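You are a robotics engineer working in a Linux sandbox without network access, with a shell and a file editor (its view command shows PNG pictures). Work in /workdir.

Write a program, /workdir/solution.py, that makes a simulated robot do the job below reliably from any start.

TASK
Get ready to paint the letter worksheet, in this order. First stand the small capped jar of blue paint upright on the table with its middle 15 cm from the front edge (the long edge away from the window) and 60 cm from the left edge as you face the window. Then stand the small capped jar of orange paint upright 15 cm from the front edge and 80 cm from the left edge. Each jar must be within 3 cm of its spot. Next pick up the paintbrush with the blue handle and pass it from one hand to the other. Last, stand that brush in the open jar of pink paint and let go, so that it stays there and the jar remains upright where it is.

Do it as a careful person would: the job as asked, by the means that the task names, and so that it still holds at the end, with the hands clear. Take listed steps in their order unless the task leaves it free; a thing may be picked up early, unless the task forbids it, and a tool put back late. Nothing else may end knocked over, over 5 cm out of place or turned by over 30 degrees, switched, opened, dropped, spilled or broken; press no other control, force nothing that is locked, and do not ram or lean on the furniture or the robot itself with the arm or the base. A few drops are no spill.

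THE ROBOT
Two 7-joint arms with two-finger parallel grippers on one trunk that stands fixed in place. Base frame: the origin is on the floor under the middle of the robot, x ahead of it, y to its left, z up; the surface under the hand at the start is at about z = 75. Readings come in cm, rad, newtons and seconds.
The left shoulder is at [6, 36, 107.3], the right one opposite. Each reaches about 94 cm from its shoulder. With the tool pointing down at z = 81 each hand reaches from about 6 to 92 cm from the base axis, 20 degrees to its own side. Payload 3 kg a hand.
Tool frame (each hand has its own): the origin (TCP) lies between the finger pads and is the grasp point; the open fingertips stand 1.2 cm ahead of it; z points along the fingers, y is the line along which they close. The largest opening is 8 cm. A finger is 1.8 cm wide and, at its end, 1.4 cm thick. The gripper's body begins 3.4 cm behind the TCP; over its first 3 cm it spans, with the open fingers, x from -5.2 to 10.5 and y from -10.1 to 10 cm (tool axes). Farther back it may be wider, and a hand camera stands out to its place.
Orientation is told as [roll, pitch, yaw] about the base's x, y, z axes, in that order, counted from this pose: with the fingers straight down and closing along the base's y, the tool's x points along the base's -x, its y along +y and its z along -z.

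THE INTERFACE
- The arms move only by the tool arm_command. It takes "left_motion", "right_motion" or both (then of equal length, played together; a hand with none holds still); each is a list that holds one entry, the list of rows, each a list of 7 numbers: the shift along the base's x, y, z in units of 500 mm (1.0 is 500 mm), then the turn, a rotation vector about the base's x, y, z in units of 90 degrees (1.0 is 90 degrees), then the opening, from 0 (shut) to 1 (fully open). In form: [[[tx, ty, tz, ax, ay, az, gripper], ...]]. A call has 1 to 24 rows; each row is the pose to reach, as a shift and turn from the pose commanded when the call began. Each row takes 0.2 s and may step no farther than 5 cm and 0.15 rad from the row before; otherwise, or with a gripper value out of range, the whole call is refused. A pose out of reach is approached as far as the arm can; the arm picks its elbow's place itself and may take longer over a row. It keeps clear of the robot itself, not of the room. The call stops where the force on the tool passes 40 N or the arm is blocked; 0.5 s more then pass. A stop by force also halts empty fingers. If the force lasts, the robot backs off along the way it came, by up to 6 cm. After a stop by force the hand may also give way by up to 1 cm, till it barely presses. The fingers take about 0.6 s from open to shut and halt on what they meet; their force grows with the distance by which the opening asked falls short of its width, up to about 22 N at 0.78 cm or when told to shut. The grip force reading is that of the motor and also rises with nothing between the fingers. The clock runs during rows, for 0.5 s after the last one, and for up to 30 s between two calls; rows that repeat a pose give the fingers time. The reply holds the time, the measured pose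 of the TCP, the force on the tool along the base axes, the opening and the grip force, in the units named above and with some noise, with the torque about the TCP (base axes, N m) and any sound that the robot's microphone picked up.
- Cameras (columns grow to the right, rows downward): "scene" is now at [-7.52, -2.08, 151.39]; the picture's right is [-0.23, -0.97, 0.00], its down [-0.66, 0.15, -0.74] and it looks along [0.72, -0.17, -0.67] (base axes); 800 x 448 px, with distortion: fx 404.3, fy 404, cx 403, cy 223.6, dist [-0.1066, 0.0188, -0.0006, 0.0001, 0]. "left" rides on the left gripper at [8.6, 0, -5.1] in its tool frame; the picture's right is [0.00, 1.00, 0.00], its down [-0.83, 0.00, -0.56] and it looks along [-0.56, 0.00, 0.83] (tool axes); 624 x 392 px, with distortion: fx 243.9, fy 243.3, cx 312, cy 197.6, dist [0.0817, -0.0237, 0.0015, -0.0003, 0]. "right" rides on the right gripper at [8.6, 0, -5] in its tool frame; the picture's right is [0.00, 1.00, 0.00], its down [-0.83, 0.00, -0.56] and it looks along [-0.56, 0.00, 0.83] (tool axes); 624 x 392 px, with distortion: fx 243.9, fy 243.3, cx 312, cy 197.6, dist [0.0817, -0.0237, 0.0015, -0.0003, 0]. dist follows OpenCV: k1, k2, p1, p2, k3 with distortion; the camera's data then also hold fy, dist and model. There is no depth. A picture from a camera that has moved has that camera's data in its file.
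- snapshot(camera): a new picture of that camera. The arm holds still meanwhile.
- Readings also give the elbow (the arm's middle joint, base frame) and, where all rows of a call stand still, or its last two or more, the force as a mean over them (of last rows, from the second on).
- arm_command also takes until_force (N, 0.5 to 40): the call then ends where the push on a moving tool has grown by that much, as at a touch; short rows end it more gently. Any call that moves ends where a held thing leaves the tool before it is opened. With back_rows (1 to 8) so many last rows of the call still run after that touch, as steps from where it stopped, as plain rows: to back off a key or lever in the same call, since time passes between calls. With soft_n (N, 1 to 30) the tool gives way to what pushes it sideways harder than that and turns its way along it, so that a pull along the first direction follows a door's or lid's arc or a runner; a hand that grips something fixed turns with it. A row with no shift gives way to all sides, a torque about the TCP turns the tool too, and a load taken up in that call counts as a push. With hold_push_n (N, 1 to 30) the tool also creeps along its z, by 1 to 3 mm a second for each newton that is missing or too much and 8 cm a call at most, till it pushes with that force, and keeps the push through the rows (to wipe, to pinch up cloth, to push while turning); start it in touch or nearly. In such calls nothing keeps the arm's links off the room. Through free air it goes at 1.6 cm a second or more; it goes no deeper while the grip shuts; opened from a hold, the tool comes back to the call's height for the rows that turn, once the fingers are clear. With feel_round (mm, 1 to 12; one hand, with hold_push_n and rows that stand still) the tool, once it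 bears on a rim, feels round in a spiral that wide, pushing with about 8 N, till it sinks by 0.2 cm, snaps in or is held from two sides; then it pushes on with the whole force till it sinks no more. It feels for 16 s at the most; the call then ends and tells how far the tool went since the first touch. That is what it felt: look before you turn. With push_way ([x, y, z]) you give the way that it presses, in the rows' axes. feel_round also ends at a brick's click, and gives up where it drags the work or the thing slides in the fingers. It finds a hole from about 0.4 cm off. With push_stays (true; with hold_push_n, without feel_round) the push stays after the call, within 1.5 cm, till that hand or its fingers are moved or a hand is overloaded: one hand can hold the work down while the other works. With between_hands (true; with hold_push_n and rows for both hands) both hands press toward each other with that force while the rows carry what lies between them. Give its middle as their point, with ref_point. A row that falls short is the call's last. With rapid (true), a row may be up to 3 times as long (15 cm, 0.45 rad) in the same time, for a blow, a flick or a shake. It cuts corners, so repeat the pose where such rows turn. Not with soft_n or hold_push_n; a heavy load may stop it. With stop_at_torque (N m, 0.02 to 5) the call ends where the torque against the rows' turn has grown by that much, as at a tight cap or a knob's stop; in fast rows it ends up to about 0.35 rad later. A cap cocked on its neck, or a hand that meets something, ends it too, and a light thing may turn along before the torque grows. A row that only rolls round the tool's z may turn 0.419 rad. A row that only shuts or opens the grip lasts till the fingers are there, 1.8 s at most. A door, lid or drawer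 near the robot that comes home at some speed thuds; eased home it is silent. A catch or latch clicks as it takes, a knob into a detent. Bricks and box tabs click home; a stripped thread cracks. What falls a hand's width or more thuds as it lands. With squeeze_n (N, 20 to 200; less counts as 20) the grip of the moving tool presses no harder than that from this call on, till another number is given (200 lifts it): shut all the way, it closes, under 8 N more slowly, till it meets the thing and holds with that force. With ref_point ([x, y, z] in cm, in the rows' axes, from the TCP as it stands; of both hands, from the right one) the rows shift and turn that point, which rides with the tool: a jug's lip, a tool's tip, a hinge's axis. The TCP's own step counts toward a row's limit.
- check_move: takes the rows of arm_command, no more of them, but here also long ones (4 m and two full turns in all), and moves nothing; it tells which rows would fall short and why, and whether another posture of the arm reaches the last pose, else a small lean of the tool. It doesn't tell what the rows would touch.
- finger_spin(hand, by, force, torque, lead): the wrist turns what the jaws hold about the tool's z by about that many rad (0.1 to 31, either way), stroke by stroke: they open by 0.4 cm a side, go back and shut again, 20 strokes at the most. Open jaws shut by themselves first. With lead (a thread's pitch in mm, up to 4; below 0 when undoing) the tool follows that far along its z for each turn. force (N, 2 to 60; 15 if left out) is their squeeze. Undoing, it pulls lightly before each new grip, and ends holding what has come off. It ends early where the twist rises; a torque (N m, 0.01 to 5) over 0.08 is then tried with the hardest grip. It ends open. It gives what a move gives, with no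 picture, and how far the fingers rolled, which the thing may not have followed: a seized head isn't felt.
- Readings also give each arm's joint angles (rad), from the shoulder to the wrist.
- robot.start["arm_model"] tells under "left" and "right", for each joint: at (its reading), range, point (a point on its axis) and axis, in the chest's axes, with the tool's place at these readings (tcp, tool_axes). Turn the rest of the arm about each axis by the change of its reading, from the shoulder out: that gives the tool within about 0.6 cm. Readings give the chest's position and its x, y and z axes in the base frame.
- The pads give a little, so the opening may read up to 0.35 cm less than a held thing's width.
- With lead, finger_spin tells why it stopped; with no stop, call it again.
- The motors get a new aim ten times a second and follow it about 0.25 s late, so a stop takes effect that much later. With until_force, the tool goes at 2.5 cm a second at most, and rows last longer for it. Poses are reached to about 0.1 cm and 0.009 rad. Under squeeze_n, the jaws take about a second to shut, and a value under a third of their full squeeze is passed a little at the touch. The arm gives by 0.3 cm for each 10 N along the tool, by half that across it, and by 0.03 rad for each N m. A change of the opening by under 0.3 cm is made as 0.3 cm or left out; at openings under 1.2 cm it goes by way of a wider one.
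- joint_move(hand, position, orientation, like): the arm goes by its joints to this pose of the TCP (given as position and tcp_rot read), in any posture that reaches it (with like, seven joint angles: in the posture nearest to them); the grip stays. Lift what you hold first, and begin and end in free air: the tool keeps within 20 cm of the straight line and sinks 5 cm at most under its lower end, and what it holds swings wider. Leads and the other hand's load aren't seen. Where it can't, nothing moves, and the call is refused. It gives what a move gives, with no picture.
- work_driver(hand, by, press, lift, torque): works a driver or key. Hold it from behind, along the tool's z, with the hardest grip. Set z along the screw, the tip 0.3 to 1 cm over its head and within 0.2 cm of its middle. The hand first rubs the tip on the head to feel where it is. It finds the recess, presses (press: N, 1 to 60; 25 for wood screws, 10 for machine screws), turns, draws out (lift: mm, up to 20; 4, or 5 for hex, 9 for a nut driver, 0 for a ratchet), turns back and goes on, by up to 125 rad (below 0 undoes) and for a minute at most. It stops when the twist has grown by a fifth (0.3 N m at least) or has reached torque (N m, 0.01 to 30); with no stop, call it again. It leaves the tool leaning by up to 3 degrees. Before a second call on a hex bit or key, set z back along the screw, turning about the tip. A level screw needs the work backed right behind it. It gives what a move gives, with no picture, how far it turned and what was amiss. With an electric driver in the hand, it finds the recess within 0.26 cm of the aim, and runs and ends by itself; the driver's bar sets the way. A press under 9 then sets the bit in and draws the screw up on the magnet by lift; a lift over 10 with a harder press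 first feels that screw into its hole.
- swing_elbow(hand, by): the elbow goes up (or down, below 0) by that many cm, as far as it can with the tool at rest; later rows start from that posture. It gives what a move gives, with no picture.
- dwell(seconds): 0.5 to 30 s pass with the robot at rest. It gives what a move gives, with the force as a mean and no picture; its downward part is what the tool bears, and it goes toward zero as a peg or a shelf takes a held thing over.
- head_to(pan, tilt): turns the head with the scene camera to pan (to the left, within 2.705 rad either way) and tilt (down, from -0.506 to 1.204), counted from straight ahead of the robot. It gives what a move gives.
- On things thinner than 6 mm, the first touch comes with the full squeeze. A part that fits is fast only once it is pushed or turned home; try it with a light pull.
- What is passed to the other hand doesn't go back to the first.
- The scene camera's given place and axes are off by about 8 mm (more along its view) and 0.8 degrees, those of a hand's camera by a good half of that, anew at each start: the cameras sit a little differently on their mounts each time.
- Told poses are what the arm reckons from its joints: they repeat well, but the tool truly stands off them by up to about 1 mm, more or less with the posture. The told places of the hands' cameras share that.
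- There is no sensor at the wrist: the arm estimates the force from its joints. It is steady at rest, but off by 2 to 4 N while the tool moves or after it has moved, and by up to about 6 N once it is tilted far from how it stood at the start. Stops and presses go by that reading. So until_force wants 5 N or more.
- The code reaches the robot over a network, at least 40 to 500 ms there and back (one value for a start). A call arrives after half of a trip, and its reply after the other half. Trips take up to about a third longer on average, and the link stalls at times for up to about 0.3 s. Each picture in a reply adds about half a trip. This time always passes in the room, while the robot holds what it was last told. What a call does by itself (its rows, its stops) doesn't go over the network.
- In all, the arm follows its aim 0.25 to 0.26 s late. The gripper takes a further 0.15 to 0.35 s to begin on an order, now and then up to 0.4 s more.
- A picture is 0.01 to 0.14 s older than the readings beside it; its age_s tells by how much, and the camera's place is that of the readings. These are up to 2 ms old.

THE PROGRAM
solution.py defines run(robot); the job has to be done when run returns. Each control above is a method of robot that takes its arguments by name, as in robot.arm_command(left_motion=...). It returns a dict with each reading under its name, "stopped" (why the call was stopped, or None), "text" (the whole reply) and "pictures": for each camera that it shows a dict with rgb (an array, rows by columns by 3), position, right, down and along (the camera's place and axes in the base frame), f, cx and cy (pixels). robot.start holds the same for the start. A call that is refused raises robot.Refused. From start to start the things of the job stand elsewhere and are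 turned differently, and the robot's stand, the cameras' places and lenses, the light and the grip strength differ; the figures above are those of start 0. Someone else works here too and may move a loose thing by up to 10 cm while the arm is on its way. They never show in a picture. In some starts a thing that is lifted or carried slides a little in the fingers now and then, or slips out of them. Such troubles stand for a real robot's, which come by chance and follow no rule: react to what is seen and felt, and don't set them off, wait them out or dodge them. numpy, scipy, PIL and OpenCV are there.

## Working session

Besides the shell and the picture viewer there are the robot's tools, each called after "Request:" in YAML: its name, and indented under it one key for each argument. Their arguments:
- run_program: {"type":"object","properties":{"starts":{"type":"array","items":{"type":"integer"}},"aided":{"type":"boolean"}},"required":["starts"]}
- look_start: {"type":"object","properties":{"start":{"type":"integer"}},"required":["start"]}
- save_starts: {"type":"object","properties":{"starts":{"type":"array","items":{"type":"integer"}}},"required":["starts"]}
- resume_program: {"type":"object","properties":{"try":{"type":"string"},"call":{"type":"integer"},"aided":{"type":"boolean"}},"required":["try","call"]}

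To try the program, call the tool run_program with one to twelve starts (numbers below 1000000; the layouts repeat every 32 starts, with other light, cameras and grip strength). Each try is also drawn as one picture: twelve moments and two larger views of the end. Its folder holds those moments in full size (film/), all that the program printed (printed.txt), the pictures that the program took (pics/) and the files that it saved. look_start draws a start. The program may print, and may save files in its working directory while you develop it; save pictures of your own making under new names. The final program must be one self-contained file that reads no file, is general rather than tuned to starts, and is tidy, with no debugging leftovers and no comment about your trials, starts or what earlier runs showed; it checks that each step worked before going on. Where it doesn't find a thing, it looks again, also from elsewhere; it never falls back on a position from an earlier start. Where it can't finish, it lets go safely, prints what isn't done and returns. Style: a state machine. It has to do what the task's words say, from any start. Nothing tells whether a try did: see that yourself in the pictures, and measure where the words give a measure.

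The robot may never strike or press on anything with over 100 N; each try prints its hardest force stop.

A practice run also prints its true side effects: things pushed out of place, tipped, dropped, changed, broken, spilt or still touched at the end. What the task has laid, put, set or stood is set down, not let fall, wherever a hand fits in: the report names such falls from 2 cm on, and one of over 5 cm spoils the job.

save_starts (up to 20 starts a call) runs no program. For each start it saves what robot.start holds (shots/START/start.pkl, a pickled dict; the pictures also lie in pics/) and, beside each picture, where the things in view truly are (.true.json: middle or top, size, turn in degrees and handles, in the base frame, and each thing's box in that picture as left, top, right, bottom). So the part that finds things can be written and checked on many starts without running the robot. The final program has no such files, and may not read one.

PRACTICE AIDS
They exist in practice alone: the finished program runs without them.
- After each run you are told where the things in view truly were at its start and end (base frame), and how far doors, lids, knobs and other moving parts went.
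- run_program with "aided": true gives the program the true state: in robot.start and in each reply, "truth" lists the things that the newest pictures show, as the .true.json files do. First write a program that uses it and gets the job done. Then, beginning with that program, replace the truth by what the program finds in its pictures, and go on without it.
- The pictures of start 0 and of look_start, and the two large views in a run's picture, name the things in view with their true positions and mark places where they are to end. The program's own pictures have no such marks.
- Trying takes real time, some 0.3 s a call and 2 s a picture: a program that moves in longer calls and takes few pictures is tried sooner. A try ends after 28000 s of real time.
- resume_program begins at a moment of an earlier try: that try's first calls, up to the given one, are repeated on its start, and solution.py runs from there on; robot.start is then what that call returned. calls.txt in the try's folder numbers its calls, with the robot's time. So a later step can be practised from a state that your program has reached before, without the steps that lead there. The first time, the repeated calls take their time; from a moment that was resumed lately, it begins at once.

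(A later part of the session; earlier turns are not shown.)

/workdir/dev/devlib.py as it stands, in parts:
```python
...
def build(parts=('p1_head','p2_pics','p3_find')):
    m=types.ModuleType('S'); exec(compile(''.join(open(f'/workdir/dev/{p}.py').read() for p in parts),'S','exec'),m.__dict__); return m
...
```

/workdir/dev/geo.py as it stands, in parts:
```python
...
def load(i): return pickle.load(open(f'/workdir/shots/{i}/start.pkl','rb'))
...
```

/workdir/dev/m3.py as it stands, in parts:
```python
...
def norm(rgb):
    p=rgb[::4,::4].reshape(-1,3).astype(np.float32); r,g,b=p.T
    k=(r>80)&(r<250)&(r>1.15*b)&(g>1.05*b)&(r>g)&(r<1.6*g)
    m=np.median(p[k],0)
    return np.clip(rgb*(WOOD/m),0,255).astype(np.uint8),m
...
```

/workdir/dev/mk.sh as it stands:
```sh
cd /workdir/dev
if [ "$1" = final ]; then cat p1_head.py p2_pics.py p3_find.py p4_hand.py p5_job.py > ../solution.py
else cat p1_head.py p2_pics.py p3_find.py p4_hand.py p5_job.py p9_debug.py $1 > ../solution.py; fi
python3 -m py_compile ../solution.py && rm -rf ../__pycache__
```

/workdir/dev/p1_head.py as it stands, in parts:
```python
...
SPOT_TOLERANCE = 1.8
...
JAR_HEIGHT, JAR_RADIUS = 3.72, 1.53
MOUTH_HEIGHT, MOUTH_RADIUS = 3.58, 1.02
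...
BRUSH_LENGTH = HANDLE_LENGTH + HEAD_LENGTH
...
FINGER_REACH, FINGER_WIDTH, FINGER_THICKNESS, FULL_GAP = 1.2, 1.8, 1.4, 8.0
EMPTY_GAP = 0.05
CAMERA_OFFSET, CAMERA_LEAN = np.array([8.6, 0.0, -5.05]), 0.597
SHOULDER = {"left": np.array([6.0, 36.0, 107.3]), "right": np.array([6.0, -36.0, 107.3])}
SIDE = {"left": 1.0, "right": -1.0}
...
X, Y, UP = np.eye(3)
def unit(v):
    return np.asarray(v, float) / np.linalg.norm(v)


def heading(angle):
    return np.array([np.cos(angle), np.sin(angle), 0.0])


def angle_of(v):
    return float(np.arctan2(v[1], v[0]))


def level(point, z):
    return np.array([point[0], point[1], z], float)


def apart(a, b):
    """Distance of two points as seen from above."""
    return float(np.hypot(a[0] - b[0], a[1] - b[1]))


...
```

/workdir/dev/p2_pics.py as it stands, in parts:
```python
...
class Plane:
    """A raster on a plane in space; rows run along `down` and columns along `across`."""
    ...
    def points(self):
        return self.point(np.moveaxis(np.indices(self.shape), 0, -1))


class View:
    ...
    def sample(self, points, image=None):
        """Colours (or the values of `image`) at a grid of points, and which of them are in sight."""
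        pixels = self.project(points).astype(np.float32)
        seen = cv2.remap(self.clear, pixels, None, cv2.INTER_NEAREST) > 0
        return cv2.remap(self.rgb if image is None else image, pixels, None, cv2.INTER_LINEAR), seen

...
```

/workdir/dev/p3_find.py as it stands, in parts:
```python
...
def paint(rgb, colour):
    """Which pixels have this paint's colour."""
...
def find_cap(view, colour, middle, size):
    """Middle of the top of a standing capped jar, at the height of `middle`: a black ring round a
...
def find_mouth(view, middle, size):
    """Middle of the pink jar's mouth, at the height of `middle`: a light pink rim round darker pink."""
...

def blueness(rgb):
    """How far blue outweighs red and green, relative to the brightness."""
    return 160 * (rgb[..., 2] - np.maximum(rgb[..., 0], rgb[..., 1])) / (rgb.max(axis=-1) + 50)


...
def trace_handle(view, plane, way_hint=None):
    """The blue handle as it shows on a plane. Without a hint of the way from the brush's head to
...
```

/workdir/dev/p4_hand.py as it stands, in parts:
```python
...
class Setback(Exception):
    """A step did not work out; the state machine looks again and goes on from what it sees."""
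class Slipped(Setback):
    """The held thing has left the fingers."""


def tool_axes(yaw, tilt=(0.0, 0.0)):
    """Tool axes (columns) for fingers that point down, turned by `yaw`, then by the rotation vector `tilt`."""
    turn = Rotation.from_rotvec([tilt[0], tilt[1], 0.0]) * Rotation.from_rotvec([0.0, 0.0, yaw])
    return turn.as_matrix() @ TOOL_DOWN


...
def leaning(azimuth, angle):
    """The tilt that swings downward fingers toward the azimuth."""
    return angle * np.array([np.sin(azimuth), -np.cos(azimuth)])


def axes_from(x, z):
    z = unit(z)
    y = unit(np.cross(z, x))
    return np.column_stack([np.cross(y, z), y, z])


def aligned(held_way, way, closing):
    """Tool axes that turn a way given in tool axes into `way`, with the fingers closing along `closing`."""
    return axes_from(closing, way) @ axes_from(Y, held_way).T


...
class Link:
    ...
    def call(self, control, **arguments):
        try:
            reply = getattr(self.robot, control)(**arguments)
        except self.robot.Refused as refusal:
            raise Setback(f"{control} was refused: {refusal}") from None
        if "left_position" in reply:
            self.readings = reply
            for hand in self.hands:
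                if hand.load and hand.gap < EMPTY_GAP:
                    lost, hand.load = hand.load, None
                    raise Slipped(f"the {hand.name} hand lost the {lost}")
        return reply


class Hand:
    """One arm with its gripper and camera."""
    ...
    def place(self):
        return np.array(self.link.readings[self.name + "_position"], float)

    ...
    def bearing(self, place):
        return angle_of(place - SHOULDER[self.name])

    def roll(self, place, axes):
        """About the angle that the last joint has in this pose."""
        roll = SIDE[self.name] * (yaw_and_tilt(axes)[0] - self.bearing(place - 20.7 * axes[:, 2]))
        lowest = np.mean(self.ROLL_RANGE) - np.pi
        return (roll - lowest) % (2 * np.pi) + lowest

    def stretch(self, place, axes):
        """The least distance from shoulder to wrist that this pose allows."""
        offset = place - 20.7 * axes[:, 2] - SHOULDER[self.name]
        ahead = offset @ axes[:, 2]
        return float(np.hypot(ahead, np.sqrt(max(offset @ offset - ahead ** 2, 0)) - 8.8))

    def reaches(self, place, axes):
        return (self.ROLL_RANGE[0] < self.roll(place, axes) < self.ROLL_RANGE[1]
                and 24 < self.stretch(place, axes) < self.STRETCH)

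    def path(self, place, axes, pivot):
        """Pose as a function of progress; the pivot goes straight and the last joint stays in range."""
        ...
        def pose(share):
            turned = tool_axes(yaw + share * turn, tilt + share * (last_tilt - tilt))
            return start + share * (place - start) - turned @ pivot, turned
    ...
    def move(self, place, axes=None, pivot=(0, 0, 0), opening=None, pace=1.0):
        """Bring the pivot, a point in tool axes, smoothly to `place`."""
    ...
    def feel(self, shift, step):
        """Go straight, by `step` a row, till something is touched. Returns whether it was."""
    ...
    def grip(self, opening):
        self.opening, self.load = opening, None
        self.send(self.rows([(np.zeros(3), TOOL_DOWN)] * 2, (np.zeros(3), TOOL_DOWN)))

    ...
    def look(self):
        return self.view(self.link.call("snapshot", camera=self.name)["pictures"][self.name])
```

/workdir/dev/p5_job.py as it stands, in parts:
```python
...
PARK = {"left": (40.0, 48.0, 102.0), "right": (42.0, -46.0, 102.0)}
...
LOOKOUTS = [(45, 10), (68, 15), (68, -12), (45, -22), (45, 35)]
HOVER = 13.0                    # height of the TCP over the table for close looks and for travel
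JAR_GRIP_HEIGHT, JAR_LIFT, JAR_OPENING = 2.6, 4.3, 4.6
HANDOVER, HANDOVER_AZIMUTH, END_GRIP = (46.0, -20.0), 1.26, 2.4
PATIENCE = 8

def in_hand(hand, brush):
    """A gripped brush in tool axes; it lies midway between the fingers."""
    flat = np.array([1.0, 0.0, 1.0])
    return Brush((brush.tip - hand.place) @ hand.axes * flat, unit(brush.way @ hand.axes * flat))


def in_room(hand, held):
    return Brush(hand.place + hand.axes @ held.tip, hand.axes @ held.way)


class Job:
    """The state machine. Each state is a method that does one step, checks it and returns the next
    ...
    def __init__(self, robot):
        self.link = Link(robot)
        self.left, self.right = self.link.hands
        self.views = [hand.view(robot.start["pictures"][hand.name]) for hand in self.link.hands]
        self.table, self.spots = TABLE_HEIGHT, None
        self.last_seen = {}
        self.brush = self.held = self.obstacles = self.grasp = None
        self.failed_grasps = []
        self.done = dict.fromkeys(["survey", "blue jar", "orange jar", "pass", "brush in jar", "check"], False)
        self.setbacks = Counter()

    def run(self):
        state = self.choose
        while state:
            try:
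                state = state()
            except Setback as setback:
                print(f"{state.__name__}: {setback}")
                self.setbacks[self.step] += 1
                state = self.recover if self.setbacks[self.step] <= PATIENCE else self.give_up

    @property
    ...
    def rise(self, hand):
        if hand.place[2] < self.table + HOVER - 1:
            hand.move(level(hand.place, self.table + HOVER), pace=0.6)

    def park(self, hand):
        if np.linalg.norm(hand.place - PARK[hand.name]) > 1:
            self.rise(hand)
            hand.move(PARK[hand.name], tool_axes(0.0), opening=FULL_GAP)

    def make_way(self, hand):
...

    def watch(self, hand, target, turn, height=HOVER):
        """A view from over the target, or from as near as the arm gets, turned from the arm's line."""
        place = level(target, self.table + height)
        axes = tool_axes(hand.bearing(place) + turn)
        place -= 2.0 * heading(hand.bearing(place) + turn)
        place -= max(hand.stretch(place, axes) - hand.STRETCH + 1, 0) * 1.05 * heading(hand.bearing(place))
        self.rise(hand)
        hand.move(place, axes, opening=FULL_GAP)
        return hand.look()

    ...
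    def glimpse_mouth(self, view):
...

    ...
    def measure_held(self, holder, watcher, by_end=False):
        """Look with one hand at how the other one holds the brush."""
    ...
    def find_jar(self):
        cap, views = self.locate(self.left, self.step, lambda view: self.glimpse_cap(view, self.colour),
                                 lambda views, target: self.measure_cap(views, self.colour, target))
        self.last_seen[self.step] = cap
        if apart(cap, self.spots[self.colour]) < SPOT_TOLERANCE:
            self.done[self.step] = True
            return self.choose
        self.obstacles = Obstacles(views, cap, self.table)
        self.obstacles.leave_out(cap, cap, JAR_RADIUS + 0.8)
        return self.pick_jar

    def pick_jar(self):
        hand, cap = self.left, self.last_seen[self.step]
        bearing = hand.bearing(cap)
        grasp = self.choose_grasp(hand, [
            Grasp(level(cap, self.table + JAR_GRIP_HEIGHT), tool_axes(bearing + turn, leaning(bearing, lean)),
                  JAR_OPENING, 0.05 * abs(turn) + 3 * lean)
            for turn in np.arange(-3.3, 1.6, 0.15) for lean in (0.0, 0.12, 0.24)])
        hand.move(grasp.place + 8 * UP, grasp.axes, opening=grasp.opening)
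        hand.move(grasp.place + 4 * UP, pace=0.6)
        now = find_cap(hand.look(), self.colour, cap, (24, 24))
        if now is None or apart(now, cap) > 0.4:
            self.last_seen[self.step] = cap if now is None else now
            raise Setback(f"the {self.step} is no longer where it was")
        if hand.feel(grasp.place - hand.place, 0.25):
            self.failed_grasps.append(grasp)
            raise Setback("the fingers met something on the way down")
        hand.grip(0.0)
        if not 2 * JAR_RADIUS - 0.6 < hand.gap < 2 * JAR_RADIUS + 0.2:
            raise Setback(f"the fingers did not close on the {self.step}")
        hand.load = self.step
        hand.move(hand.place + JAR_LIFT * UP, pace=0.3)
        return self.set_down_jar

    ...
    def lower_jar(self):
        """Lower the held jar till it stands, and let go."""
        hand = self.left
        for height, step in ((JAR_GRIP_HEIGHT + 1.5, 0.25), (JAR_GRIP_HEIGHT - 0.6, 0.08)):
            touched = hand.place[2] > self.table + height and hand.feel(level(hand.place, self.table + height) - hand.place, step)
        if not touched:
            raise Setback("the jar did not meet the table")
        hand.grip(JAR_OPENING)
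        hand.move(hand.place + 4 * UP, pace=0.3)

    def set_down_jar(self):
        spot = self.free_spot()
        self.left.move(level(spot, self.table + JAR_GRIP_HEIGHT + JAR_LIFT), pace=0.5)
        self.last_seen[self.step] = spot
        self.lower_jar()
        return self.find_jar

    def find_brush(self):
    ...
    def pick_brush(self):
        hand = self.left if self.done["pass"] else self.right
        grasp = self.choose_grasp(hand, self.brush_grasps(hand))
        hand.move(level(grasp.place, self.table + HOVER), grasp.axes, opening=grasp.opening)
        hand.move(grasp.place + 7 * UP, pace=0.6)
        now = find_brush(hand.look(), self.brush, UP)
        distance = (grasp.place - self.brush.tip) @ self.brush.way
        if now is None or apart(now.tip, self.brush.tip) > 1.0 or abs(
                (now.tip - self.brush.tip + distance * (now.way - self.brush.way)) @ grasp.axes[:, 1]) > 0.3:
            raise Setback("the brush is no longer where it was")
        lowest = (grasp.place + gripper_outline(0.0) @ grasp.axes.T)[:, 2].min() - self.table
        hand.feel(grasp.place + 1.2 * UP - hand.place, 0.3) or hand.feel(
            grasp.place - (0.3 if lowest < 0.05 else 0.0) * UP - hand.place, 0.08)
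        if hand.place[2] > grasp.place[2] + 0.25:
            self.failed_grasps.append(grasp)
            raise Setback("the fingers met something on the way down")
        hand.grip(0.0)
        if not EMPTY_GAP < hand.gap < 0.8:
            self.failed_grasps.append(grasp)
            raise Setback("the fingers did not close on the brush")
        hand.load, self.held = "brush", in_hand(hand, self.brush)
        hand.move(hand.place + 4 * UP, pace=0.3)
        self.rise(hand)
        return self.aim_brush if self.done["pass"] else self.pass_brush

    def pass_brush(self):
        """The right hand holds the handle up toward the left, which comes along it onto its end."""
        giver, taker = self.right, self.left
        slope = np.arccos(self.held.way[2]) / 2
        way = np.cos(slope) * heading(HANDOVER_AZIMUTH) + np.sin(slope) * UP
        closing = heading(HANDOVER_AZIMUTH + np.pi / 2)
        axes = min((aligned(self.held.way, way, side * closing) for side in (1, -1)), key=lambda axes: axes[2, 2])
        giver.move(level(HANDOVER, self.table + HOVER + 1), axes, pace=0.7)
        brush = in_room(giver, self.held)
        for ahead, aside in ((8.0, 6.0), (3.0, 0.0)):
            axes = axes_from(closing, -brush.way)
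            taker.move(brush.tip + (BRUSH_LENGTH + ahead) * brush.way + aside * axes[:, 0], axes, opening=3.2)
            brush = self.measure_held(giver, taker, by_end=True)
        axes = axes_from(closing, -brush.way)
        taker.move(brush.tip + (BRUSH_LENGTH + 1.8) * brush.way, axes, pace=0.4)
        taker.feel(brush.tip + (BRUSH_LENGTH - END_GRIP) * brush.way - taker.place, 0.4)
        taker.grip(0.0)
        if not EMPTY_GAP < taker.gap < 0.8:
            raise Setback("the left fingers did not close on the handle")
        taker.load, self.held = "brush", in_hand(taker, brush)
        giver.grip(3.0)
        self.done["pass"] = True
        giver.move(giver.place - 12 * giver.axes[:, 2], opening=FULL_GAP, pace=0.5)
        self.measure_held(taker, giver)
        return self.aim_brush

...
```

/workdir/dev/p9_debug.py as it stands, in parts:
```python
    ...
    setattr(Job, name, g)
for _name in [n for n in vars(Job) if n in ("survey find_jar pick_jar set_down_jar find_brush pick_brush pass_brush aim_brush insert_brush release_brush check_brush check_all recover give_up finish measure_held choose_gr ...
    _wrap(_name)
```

View /tmp/z.png

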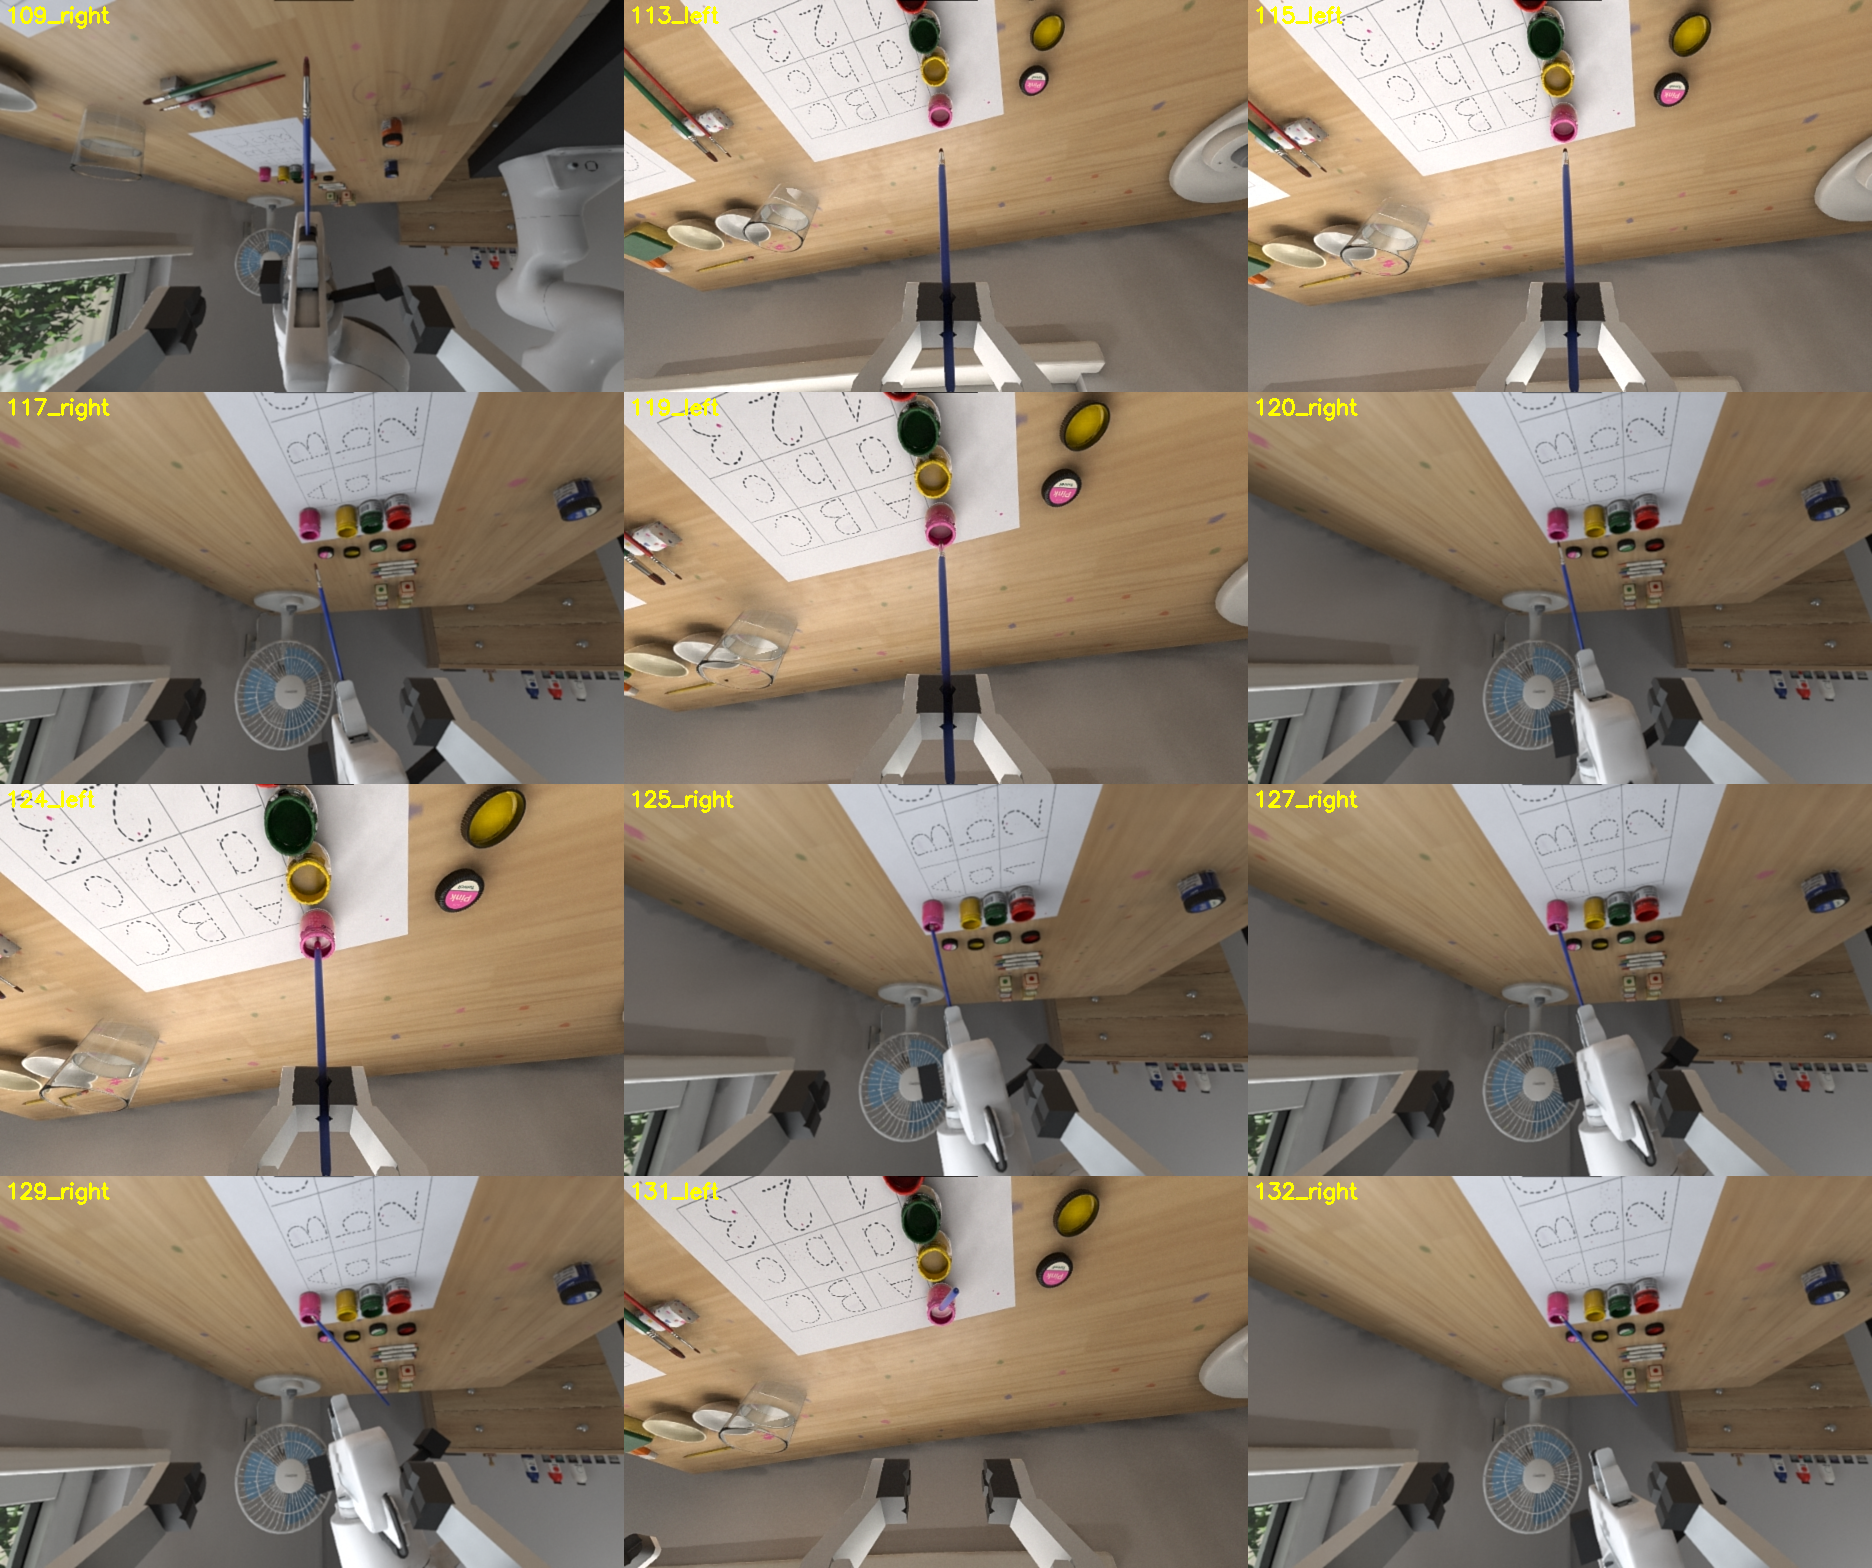

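```bash
cd /workdir/dev; python3 -c "
from geo import load
m=load(0)['arm_model']
for s in ('left','right'):
    j=m[s]; j=j['joints'] if isinstance(j,dict) else j
    print([x['range'] for x in j])"
python3 - <<'E'
s=open('p4_hand.py').read()
a=s.index('    def roll(self'); b=s.index('    def stretch(')
s=s[:a]+'''    def forearm_side(self, place, axes):
        """About the direction, across the tool, in which the forearm leaves the wrist."""
        offset = place - WRIST * axes[:, 2] - SHOULDER[self.name]
        droop = np.arccos(min(self.stretch(place, axes) / 75, 1)) - np.arcsin(unit(offset)[2])
        forearm = np.cos(min(droop, 1.0)) * unit(level(offset, 0.0)) - np.sin(min(droop, 1.0)) * UP
        return (forearm @ axes[:, 2]) * axes[:, 2] - forearm

    def roll(self, place, axes):
        """About the angle that the last joint has in this pose."""
        roll = SIDE[self.name] * angle_of(self.forearm_side(place, axes) @ axes)
        lowest = np.mean(self.ROLL_RANGE) - np.pi
        return (roll - lowest) % (2 * np.pi) + lowest

'''+s[b:]
s=s.replace("offset = place - 20.7 * axes[:, 2] - SHOULDER[self.name]\n        ahead","offset = place - WRIST * axes[:, 2] - SHOULDER[self.name]\n        ahead").replace("0)) - 8.8))","0)) - WRIST_OFFSET))")
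s=s.replace('''        return (self.ROLL_RANGE[0] < self.roll(place, axes) < self.ROLL_RANGE[1]
                and 24 < self.stretch(place, axes) < self.STRETCH)
''','''        """Whether the pose is in reach without the wrist flipping over."""
        return (self.ROLL_RANGE[0] < self.roll(place, axes) < self.ROLL_RANGE[1]
                and 24 < self.stretch(place, axes) < self.STRETCH
                and self.forearm_side(place, axes) @ heading(self.bearing(place)) < -0.12)
''')
s=s.replace('''    """The held thing has left the fingers."""
''','''    """The held thing has left the fingers."""

    def __init__(self, hand):
        super().__init__(f"the {hand.name} hand lost the {hand.load}")
        self.thing, self.place = hand.load, hand.place
''')
s=s.replace('''                    lost, hand.load = hand.load, None
                    raise Slipped(f"the {hand.name} hand lost the {lost}")
''','''                    slip, hand.load = Slipped(hand), None
                    raise slip
''')
open('p4_hand.py','w').write(s)
s=open('p1_head.py').read()
s=s.replace("CAMERA_OFFSET, CAMERA_LEAN =","WRIST, WRIST_OFFSET = 20.7, 8.8    # the wrist's centre lies behind the TCP and beside the tool's axis\nCAMERA_OFFSET, CAMERA_LEAN =")
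open('p1_head.py','w').write(s)

s=open('p3_find.py').read()
s=s.replace('''def blueness(rgb):''','''def shows_pink_jar(view, mouth):
    """Whether a view from the side shows pink all over the outline of a jar that stands under `mouth`."""
    across = unit(np.cross(UP, mouth - view.place))
    rgb, seen = view.sample(Plane(mouth - 0.55 * MOUTH_HEIGHT * UP, (3.0, 2.0), 0.1, UP, across).points())
    return (paint(rgb, "pink") & seen).mean() > 0.75


def blueness(rgb):''')
open('p3_find.py','w').write(s)

s=open('p5_job.py').read()
s=s.replace('''        self.brush = self.held = self.obstacles = self.grasp = None
        self.failed_grasps = []
''','''        self.brush = self.held = self.obstacles = None
        self.failed_grasps, self.set_down = [], set()
''')
s=s.replace('''                print(f"{state.__name__}: {setback}")
''','''                print(f"{state.__name__}: {setback}")
                if isinstance(setback, Slipped):
                    self.last_seen[setback.thing] = setback.place
''')
s=s.replace('''        if apart(cap, self.spots[self.colour]) < SPOT_TOLERANCE:
            self.done''','''        if self.step in self.set_down and apart(cap, self.spots[self.colour]) < SPOT_TOLERANCE:
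            self.done''')
s=s.replace('''            raise Setback(f"the fingers did not close on the {self.step}")
        hand.load = self.step
''','''            hand.grip(grasp.opening)
            raise Setback(f"the fingers did not close on the {self.step}")
        hand.load = self.step
        self.set_down.discard(self.step)
''')
s=s.replace('''        self.lower_jar()
        return self.find_jar''','''        self.lower_jar()
        self.set_down.add(self.step)
        return self.find_jar''')
s=s.replace("(JAR_GRIP_HEIGHT - 0.6, 0.08)","(JAR_GRIP_HEIGHT - 1.0, 0.08)")
s=s.replace('''            self.failed_grasps.append(grasp)
            raise Setback("the fingers did not close on the brush")''','''            self.failed_grasps.append(grasp)
            hand.grip(grasp.opening)
            raise Setback("the fingers did not close on the brush")''')
s=s.replace("return self.aim_brush if self.done[\"pass\"] else self.pass_brush","return self.find_pink_jar if self.done[\"pass\"] else self.pass_brush")
a=s.index('    def pass_brush(')
s=s[:a]+'''    def hold_out(self, hand, azimuth, slope):
        """Hold the brush over the handover place, its handle pointing to the azimuth and up by `slope`."""
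        way = np.cos(slope) * heading(azimuth) + np.sin(slope) * UP
        options = [aligned(self.held.way, way, heading(azimuth + side * np.pi / 2)) for side in (1, -1)]
        hand.move(level(HANDOVER, self.table + HOVER + 1), min(options, key=lambda axes: axes[2, 2]), pace=0.7)

    def pass_brush(self):
        """The right hand holds the handle up toward the left, which comes along it onto its end."""
        giver, taker = self.right, self.left
        azimuth = HANDOVER_AZIMUTH + 0.15 * np.sin(2.0 * self.setbacks["pass"])
        self.hold_out(giver, azimuth, np.arccos(self.held.way[2]) / 2)
        brush = in_room(giver, self.held)

        def approach(ahead, aside=0.0, **options):
            axes = axes_from(heading(azimuth + np.pi / 2), -brush.way)
            taker.move(brush.tip + (BRUSH_LENGTH + ahead) * brush.way + aside * axes[:, 0], axes, **options)

        approach(9.0, 6.0, opening=3.2)
        brush = self.measure_held(giver, taker, by_end=True)
        approach(3.0)
        brush = self.measure_held(giver, taker, by_end=True)
        approach(1.8, pace=0.4)
        taker.feel(brush.tip + (BRUSH_LENGTH - END_GRIP) * brush.way - taker.place, 0.4)
        taker.grip(0.0)
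        if not EMPTY_GAP < taker.gap < 0.8:
            taker.grip(3.2)
            raise Setback("the left fingers did not close on the handle")
        taker.load, self.held = "brush", in_hand(taker, brush)
        giver.grip(3.0)
        self.done["pass"] = True
        giver.move(giver.place - 12 * giver.axes[:, 2], opening=FULL_GAP, pace=0.5)
        self.measure_held(taker, giver)
        return self.find_pink_jar

    def find_pink_jar(self):
        """Look for the pink jar's mouth with the left hand, the brush hanging clear of the table's things."""
        hand = self.left
        self.park(self.right)
        height = max(HOVER, self.held.tip[2] + 11.0)
        last = [self.last_seen["pink jar"]] if "pink jar" in self.last_seen else []
        for turn in (0.0, -1.0):
            for target in last + LOOKOUTS[:3]:
                mouth = self.glimpse_mouth(self.watch(hand, target, turn, height))
                if mouth is not None and apart(mouth, target) > 3:
                    mouth = self.glimpse_mouth(self.watch(hand, mouth, turn, height))
                if mouth is not None:
                    self.last_seen["pink jar"] = mouth
                    return self.aim_brush
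        raise Setback("the pink jar is not to be found")

    @property
    def crosswise(self):
        return self.held.way[2] > -0.9

    def brush_axes(self, slant):
        """Tool axes that hold the brush bristles down and slanting: toward the shoulder if it lies along
        the fingers, away from the hand if it lies across them."""
        mouth = self.last_seen["pink jar"]
        azimuth = self.left.bearing(mouth) + (-1.1 if self.crosswise else np.pi)
        way = np.cos(slant) * UP + np.sin(slant) * heading(azimuth)
        options = [aligned(self.held.way, way, heading(azimuth + side * np.pi / 2)) for side in (-1, 1)]
        return min(options, key=lambda axes: axes[2, 2]) if self.crosswise else options[0]

    def bring_tip(self, height, pace):
        """Bring the brush's tip over the mouth, by `height` along the line on which it goes in."""
        axes = self.brush_axes(SLANT)
        self.left.move(self.last_seen["pink jar"] + height * axes @ self.held.way, axes, self.held.tip, pace=pace)

    def check_mouth(self, tolerance):
        """Check that the pink jar still stands where it was seen, with each camera that has it in view."""
        mouth = self.last_seen["pink jar"]
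        if not self.crosswise:
            now = find_mouth(self.left.look(), mouth, (24, 24))
            if now is not None:
                self.last_seen["pink jar"] = now
                if apart(now, mouth) < tolerance:
                    return
        if (self.crosswise or now is None) and shows_pink_jar(self.right.look(), mouth):
            return
        raise Setback("the pink jar is no longer where it was")

    def aim_brush(self):
        """Hold the brush over the mouth, and measure it there with the right camera from the side."""
        mouth = self.last_seen["pink jar"]
        self.bring_tip(4.5, 0.7)
        azimuth = self.left.bearing(mouth) + (1.15 if self.crosswise else np.pi / 2) - 0.1 * (self.setbacks[self.step] % 3)
        self.right.move(mouth - 30 * heading(azimuth) + 18 * UP, tool_axes(azimuth, leaning(azimuth, 0.66)), CAMERA_OFFSET)
        self.measure_held(self.left, self.right)
        self.check_mouth(1.5)
        return self.insert_brush

    def insert_brush(self):
        hand, mouth = self.left, self.last_seen["pink jar"]
        self.bring_tip(1.5, 0.4)
        way = in_room(hand, self.held).way
        if not (hand.feel(-3.8 * way, 0.16) or hand.feel(-2.4 * way, 0.1)):
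            raise Setback("the brush met no bottom")
        tip, way = self.measure_held(hand, self.right)
        if tip[2] > self.table + 1.3 or apart(tip + (mouth[2] - tip[2]) / way[2] * way, mouth) > MOUTH_RADIUS:
            raise Setback("the brush did not go into the jar")
        self.check_mouth(0.7)
        return self.release_brush

    def release_brush(self):
        """Lean the brush toward the rim, so that it has little way to sink, and let go."""
        hand = self.left
        hand.move(in_room(hand, self.held).tip + 0.1 * UP, self.brush_axes(SLANT + 0.1), self.held.tip, pace=0.2)
        hand.grip(3.0)
        hand.move(hand.place - 7 * hand.axes[:, 2], pace=0.4)
        return self.check_brush

    def check_brush(self):
        """The right camera has to show the jar where it was, and the handle rising from its mouth."""
        mouth, view = self.last_seen["pink jar"], self.right.look()
        facing = Plane(mouth + 7 * UP, (26, 30), 0.07, UP, unit(np.cross(UP, mouth - view.place)))
        handle = trace_handle(view, facing, UP)
        if not (handle and np.linalg.norm(handle.neck - mouth) < 2.0 and handle.end[2] > mouth[2] + 5
                and shows_pink_jar(view, mouth)):
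            self.last_seen["brush"] = mouth
            raise Setback("the brush does not stand in the jar")
        self.done["brush in jar"] = True
        return self.choose

    def check_all(self):
        """A last look at both spots, from well above the standing brush."""
        self.left.move(level(self.left.place, max(self.left.place[2], self.table + 24)), pace=0.6)
        self.park(self.right)
        middle = np.mean(list(self.spots.values()), axis=0)
        for colour, spot in self.spots.items():
            views = (self.watch(self.left, target, turn, 22.0) for target, turn in ((middle, 0.0), (spot, -0.7), (spot, 0.9)))
            caps = (find_cap(view, colour, spot + JAR_HEIGHT * UP, (12, 12)) for view in views)
            if not any(cap is not None and apart(cap, spot) < SPOT_TOLERANCE + 0.3 for cap in caps):
                self.done[colour + " jar"] = False
                raise Setback(f"the {colour} jar is not on its spot")
        self.done["check"] = True
        return self.choose

    def recover(self):
        """Get clear of things, and go on from what the hands hold."""
        left, right = self.left, self.right
        if left.load in ("blue jar", "orange jar"):
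            left.move(level(left.place, self.table + JAR_GRIP_HEIGHT + JAR_LIFT), pace=0.3)
            return self.set_down_jar
        if left.load and right.load:
            left.grip(3.2)
        if left.load:
            tip, way = in_room(left, self.held)
            left.move(left.place + max(self.table + 9 - tip[2], 0) * unit(way + 0.01 * UP), pace=0.4)
            return self.find_pink_jar
        if self.step == "pass" and apart(left.place, HANDOVER) < 25:
            left.move(left.place - 8 * left.axes[:, 2], pace=0.5)
            self.park(left)
        self.rise(left)
        self.rise(right)
        return self.pass_brush if right.load else self.choose

    def put_down(self, hand):
        if hand.load == "brush":
            self.make_way(hand)
            self.hold_out(hand, HANDOVER_AZIMUTH, 0.0 if self.crosswise else 0.45)
            hand.feel(-(HOVER + 1) * UP, 0.2)
            hand.grip(2.2)
        elif hand.load:
            self.lower_jar()

    def give_up(self):
        for action, hand in itertools.product((self.put_down, self.park), self.link.hands):
            try:
                action(hand)
            except Setback as setback:
                print(f"give_up: {setback}")
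        print("Not done:", ", ".join(step for step, done in self.done.items() if not done))

    def finish(self):
        for hand in self.link.hands:
            self.park(hand)
        print("The job is done.")


def run(robot):
    Job(robot).run()
'''
s=s.replace("PATIENCE = 8","SLANT = 0.2\nPATIENCE = 8")
s=s.replace('''        hand.move(place, axes, opening=FULL_GAP)
        return hand.look()''','''        hand.move(place, axes, opening=None if hand.load else FULL_GAP, pace=0.7 if hand.load else 1.0)
        return hand.look()''')
s=s.replace('''        if np.linalg.norm(hand.place - PARK[hand.name]) > 1:
            self.rise(hand)
            hand.move(PARK[hand.name], tool_axes(0.0), opening=FULL_GAP)''','''        if np.linalg.norm(hand.place - PARK[hand.name]) > 1:
            self.rise(hand)
            hand.move(PARK[hand.name], tool_axes(0.0), opening=None if hand.load else FULL_GAP)''')
open('p5_job.py','w').write(s)
s=open('p9_debug.py').read()
s=s.replace("find_lying_jar","find_pink_jar check_mouth find_lying_jar")
open('p9_debug.py','w').write(s)
E
sh mk.sh; cat > /tmp/r.py <<'E'
import sys; sys.path.insert(0,'/workdir/dev')
from devlib import *
S=build(('p1_head','p2_pics','p3_find','p4_hand'))
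st=pickle.load(open('/workdir/runs/008_start18/state.pkl','rb'))
class L: pass
for k,r in st['snap'].items():
    l=L(); l.readings=r; out=[]
    for n in ('left','right'):
        h=S.Hand(l,n); out.append('%s %.2f/%.2f %d'%(n,h.roll(h.place,h.axes),r[n+'_joint angles'][6],h.reaches(h.place,h.axes)))
    if k in (4,6,8,10,17,29,40,70,78,86,93,104): print(k,out)
E
python3 /tmp/r.py
```

```text
6 ['left -1.08/-1.10 1', 'right -0.27/-0.15 1']
8 ['left -2.35/-2.33 1', 'right -0.27/-0.15 1']
10 ['left -0.29/-0.34 1', 'right -0.27/-0.15 1']
17 ['left -0.35/-0.04 1', 'right -2.32/-2.31 1']
29 ['left -0.45/-0.45 1', 'right -0.28/0.07 1']
40 ['left 0.95/0.87 1', 'right -0.28/0.07 1']
70 ['left -0.34/-0.26 1', 'right 0.55/0.24 1']
78 ['left -0.50/-0.39 1', 'right -2.31/-2.46 1']
86 ['left -0.52/-0.43 1', 'right -2.37/-1.97 1']
93 ['left 0.01/-0.04 1', 'right -1.59/-1.51 1']
104 ['left -0.01/-0.12 1', 'right -1.59/-1.51 1']Traceback (most recent call last):
  File "<string>", line 5, in <module>
    j=m[s]; j=j['joints'] if isinstance(j,dict) else j
              ~^^^^^^^^^^
KeyError: 'joints'
```

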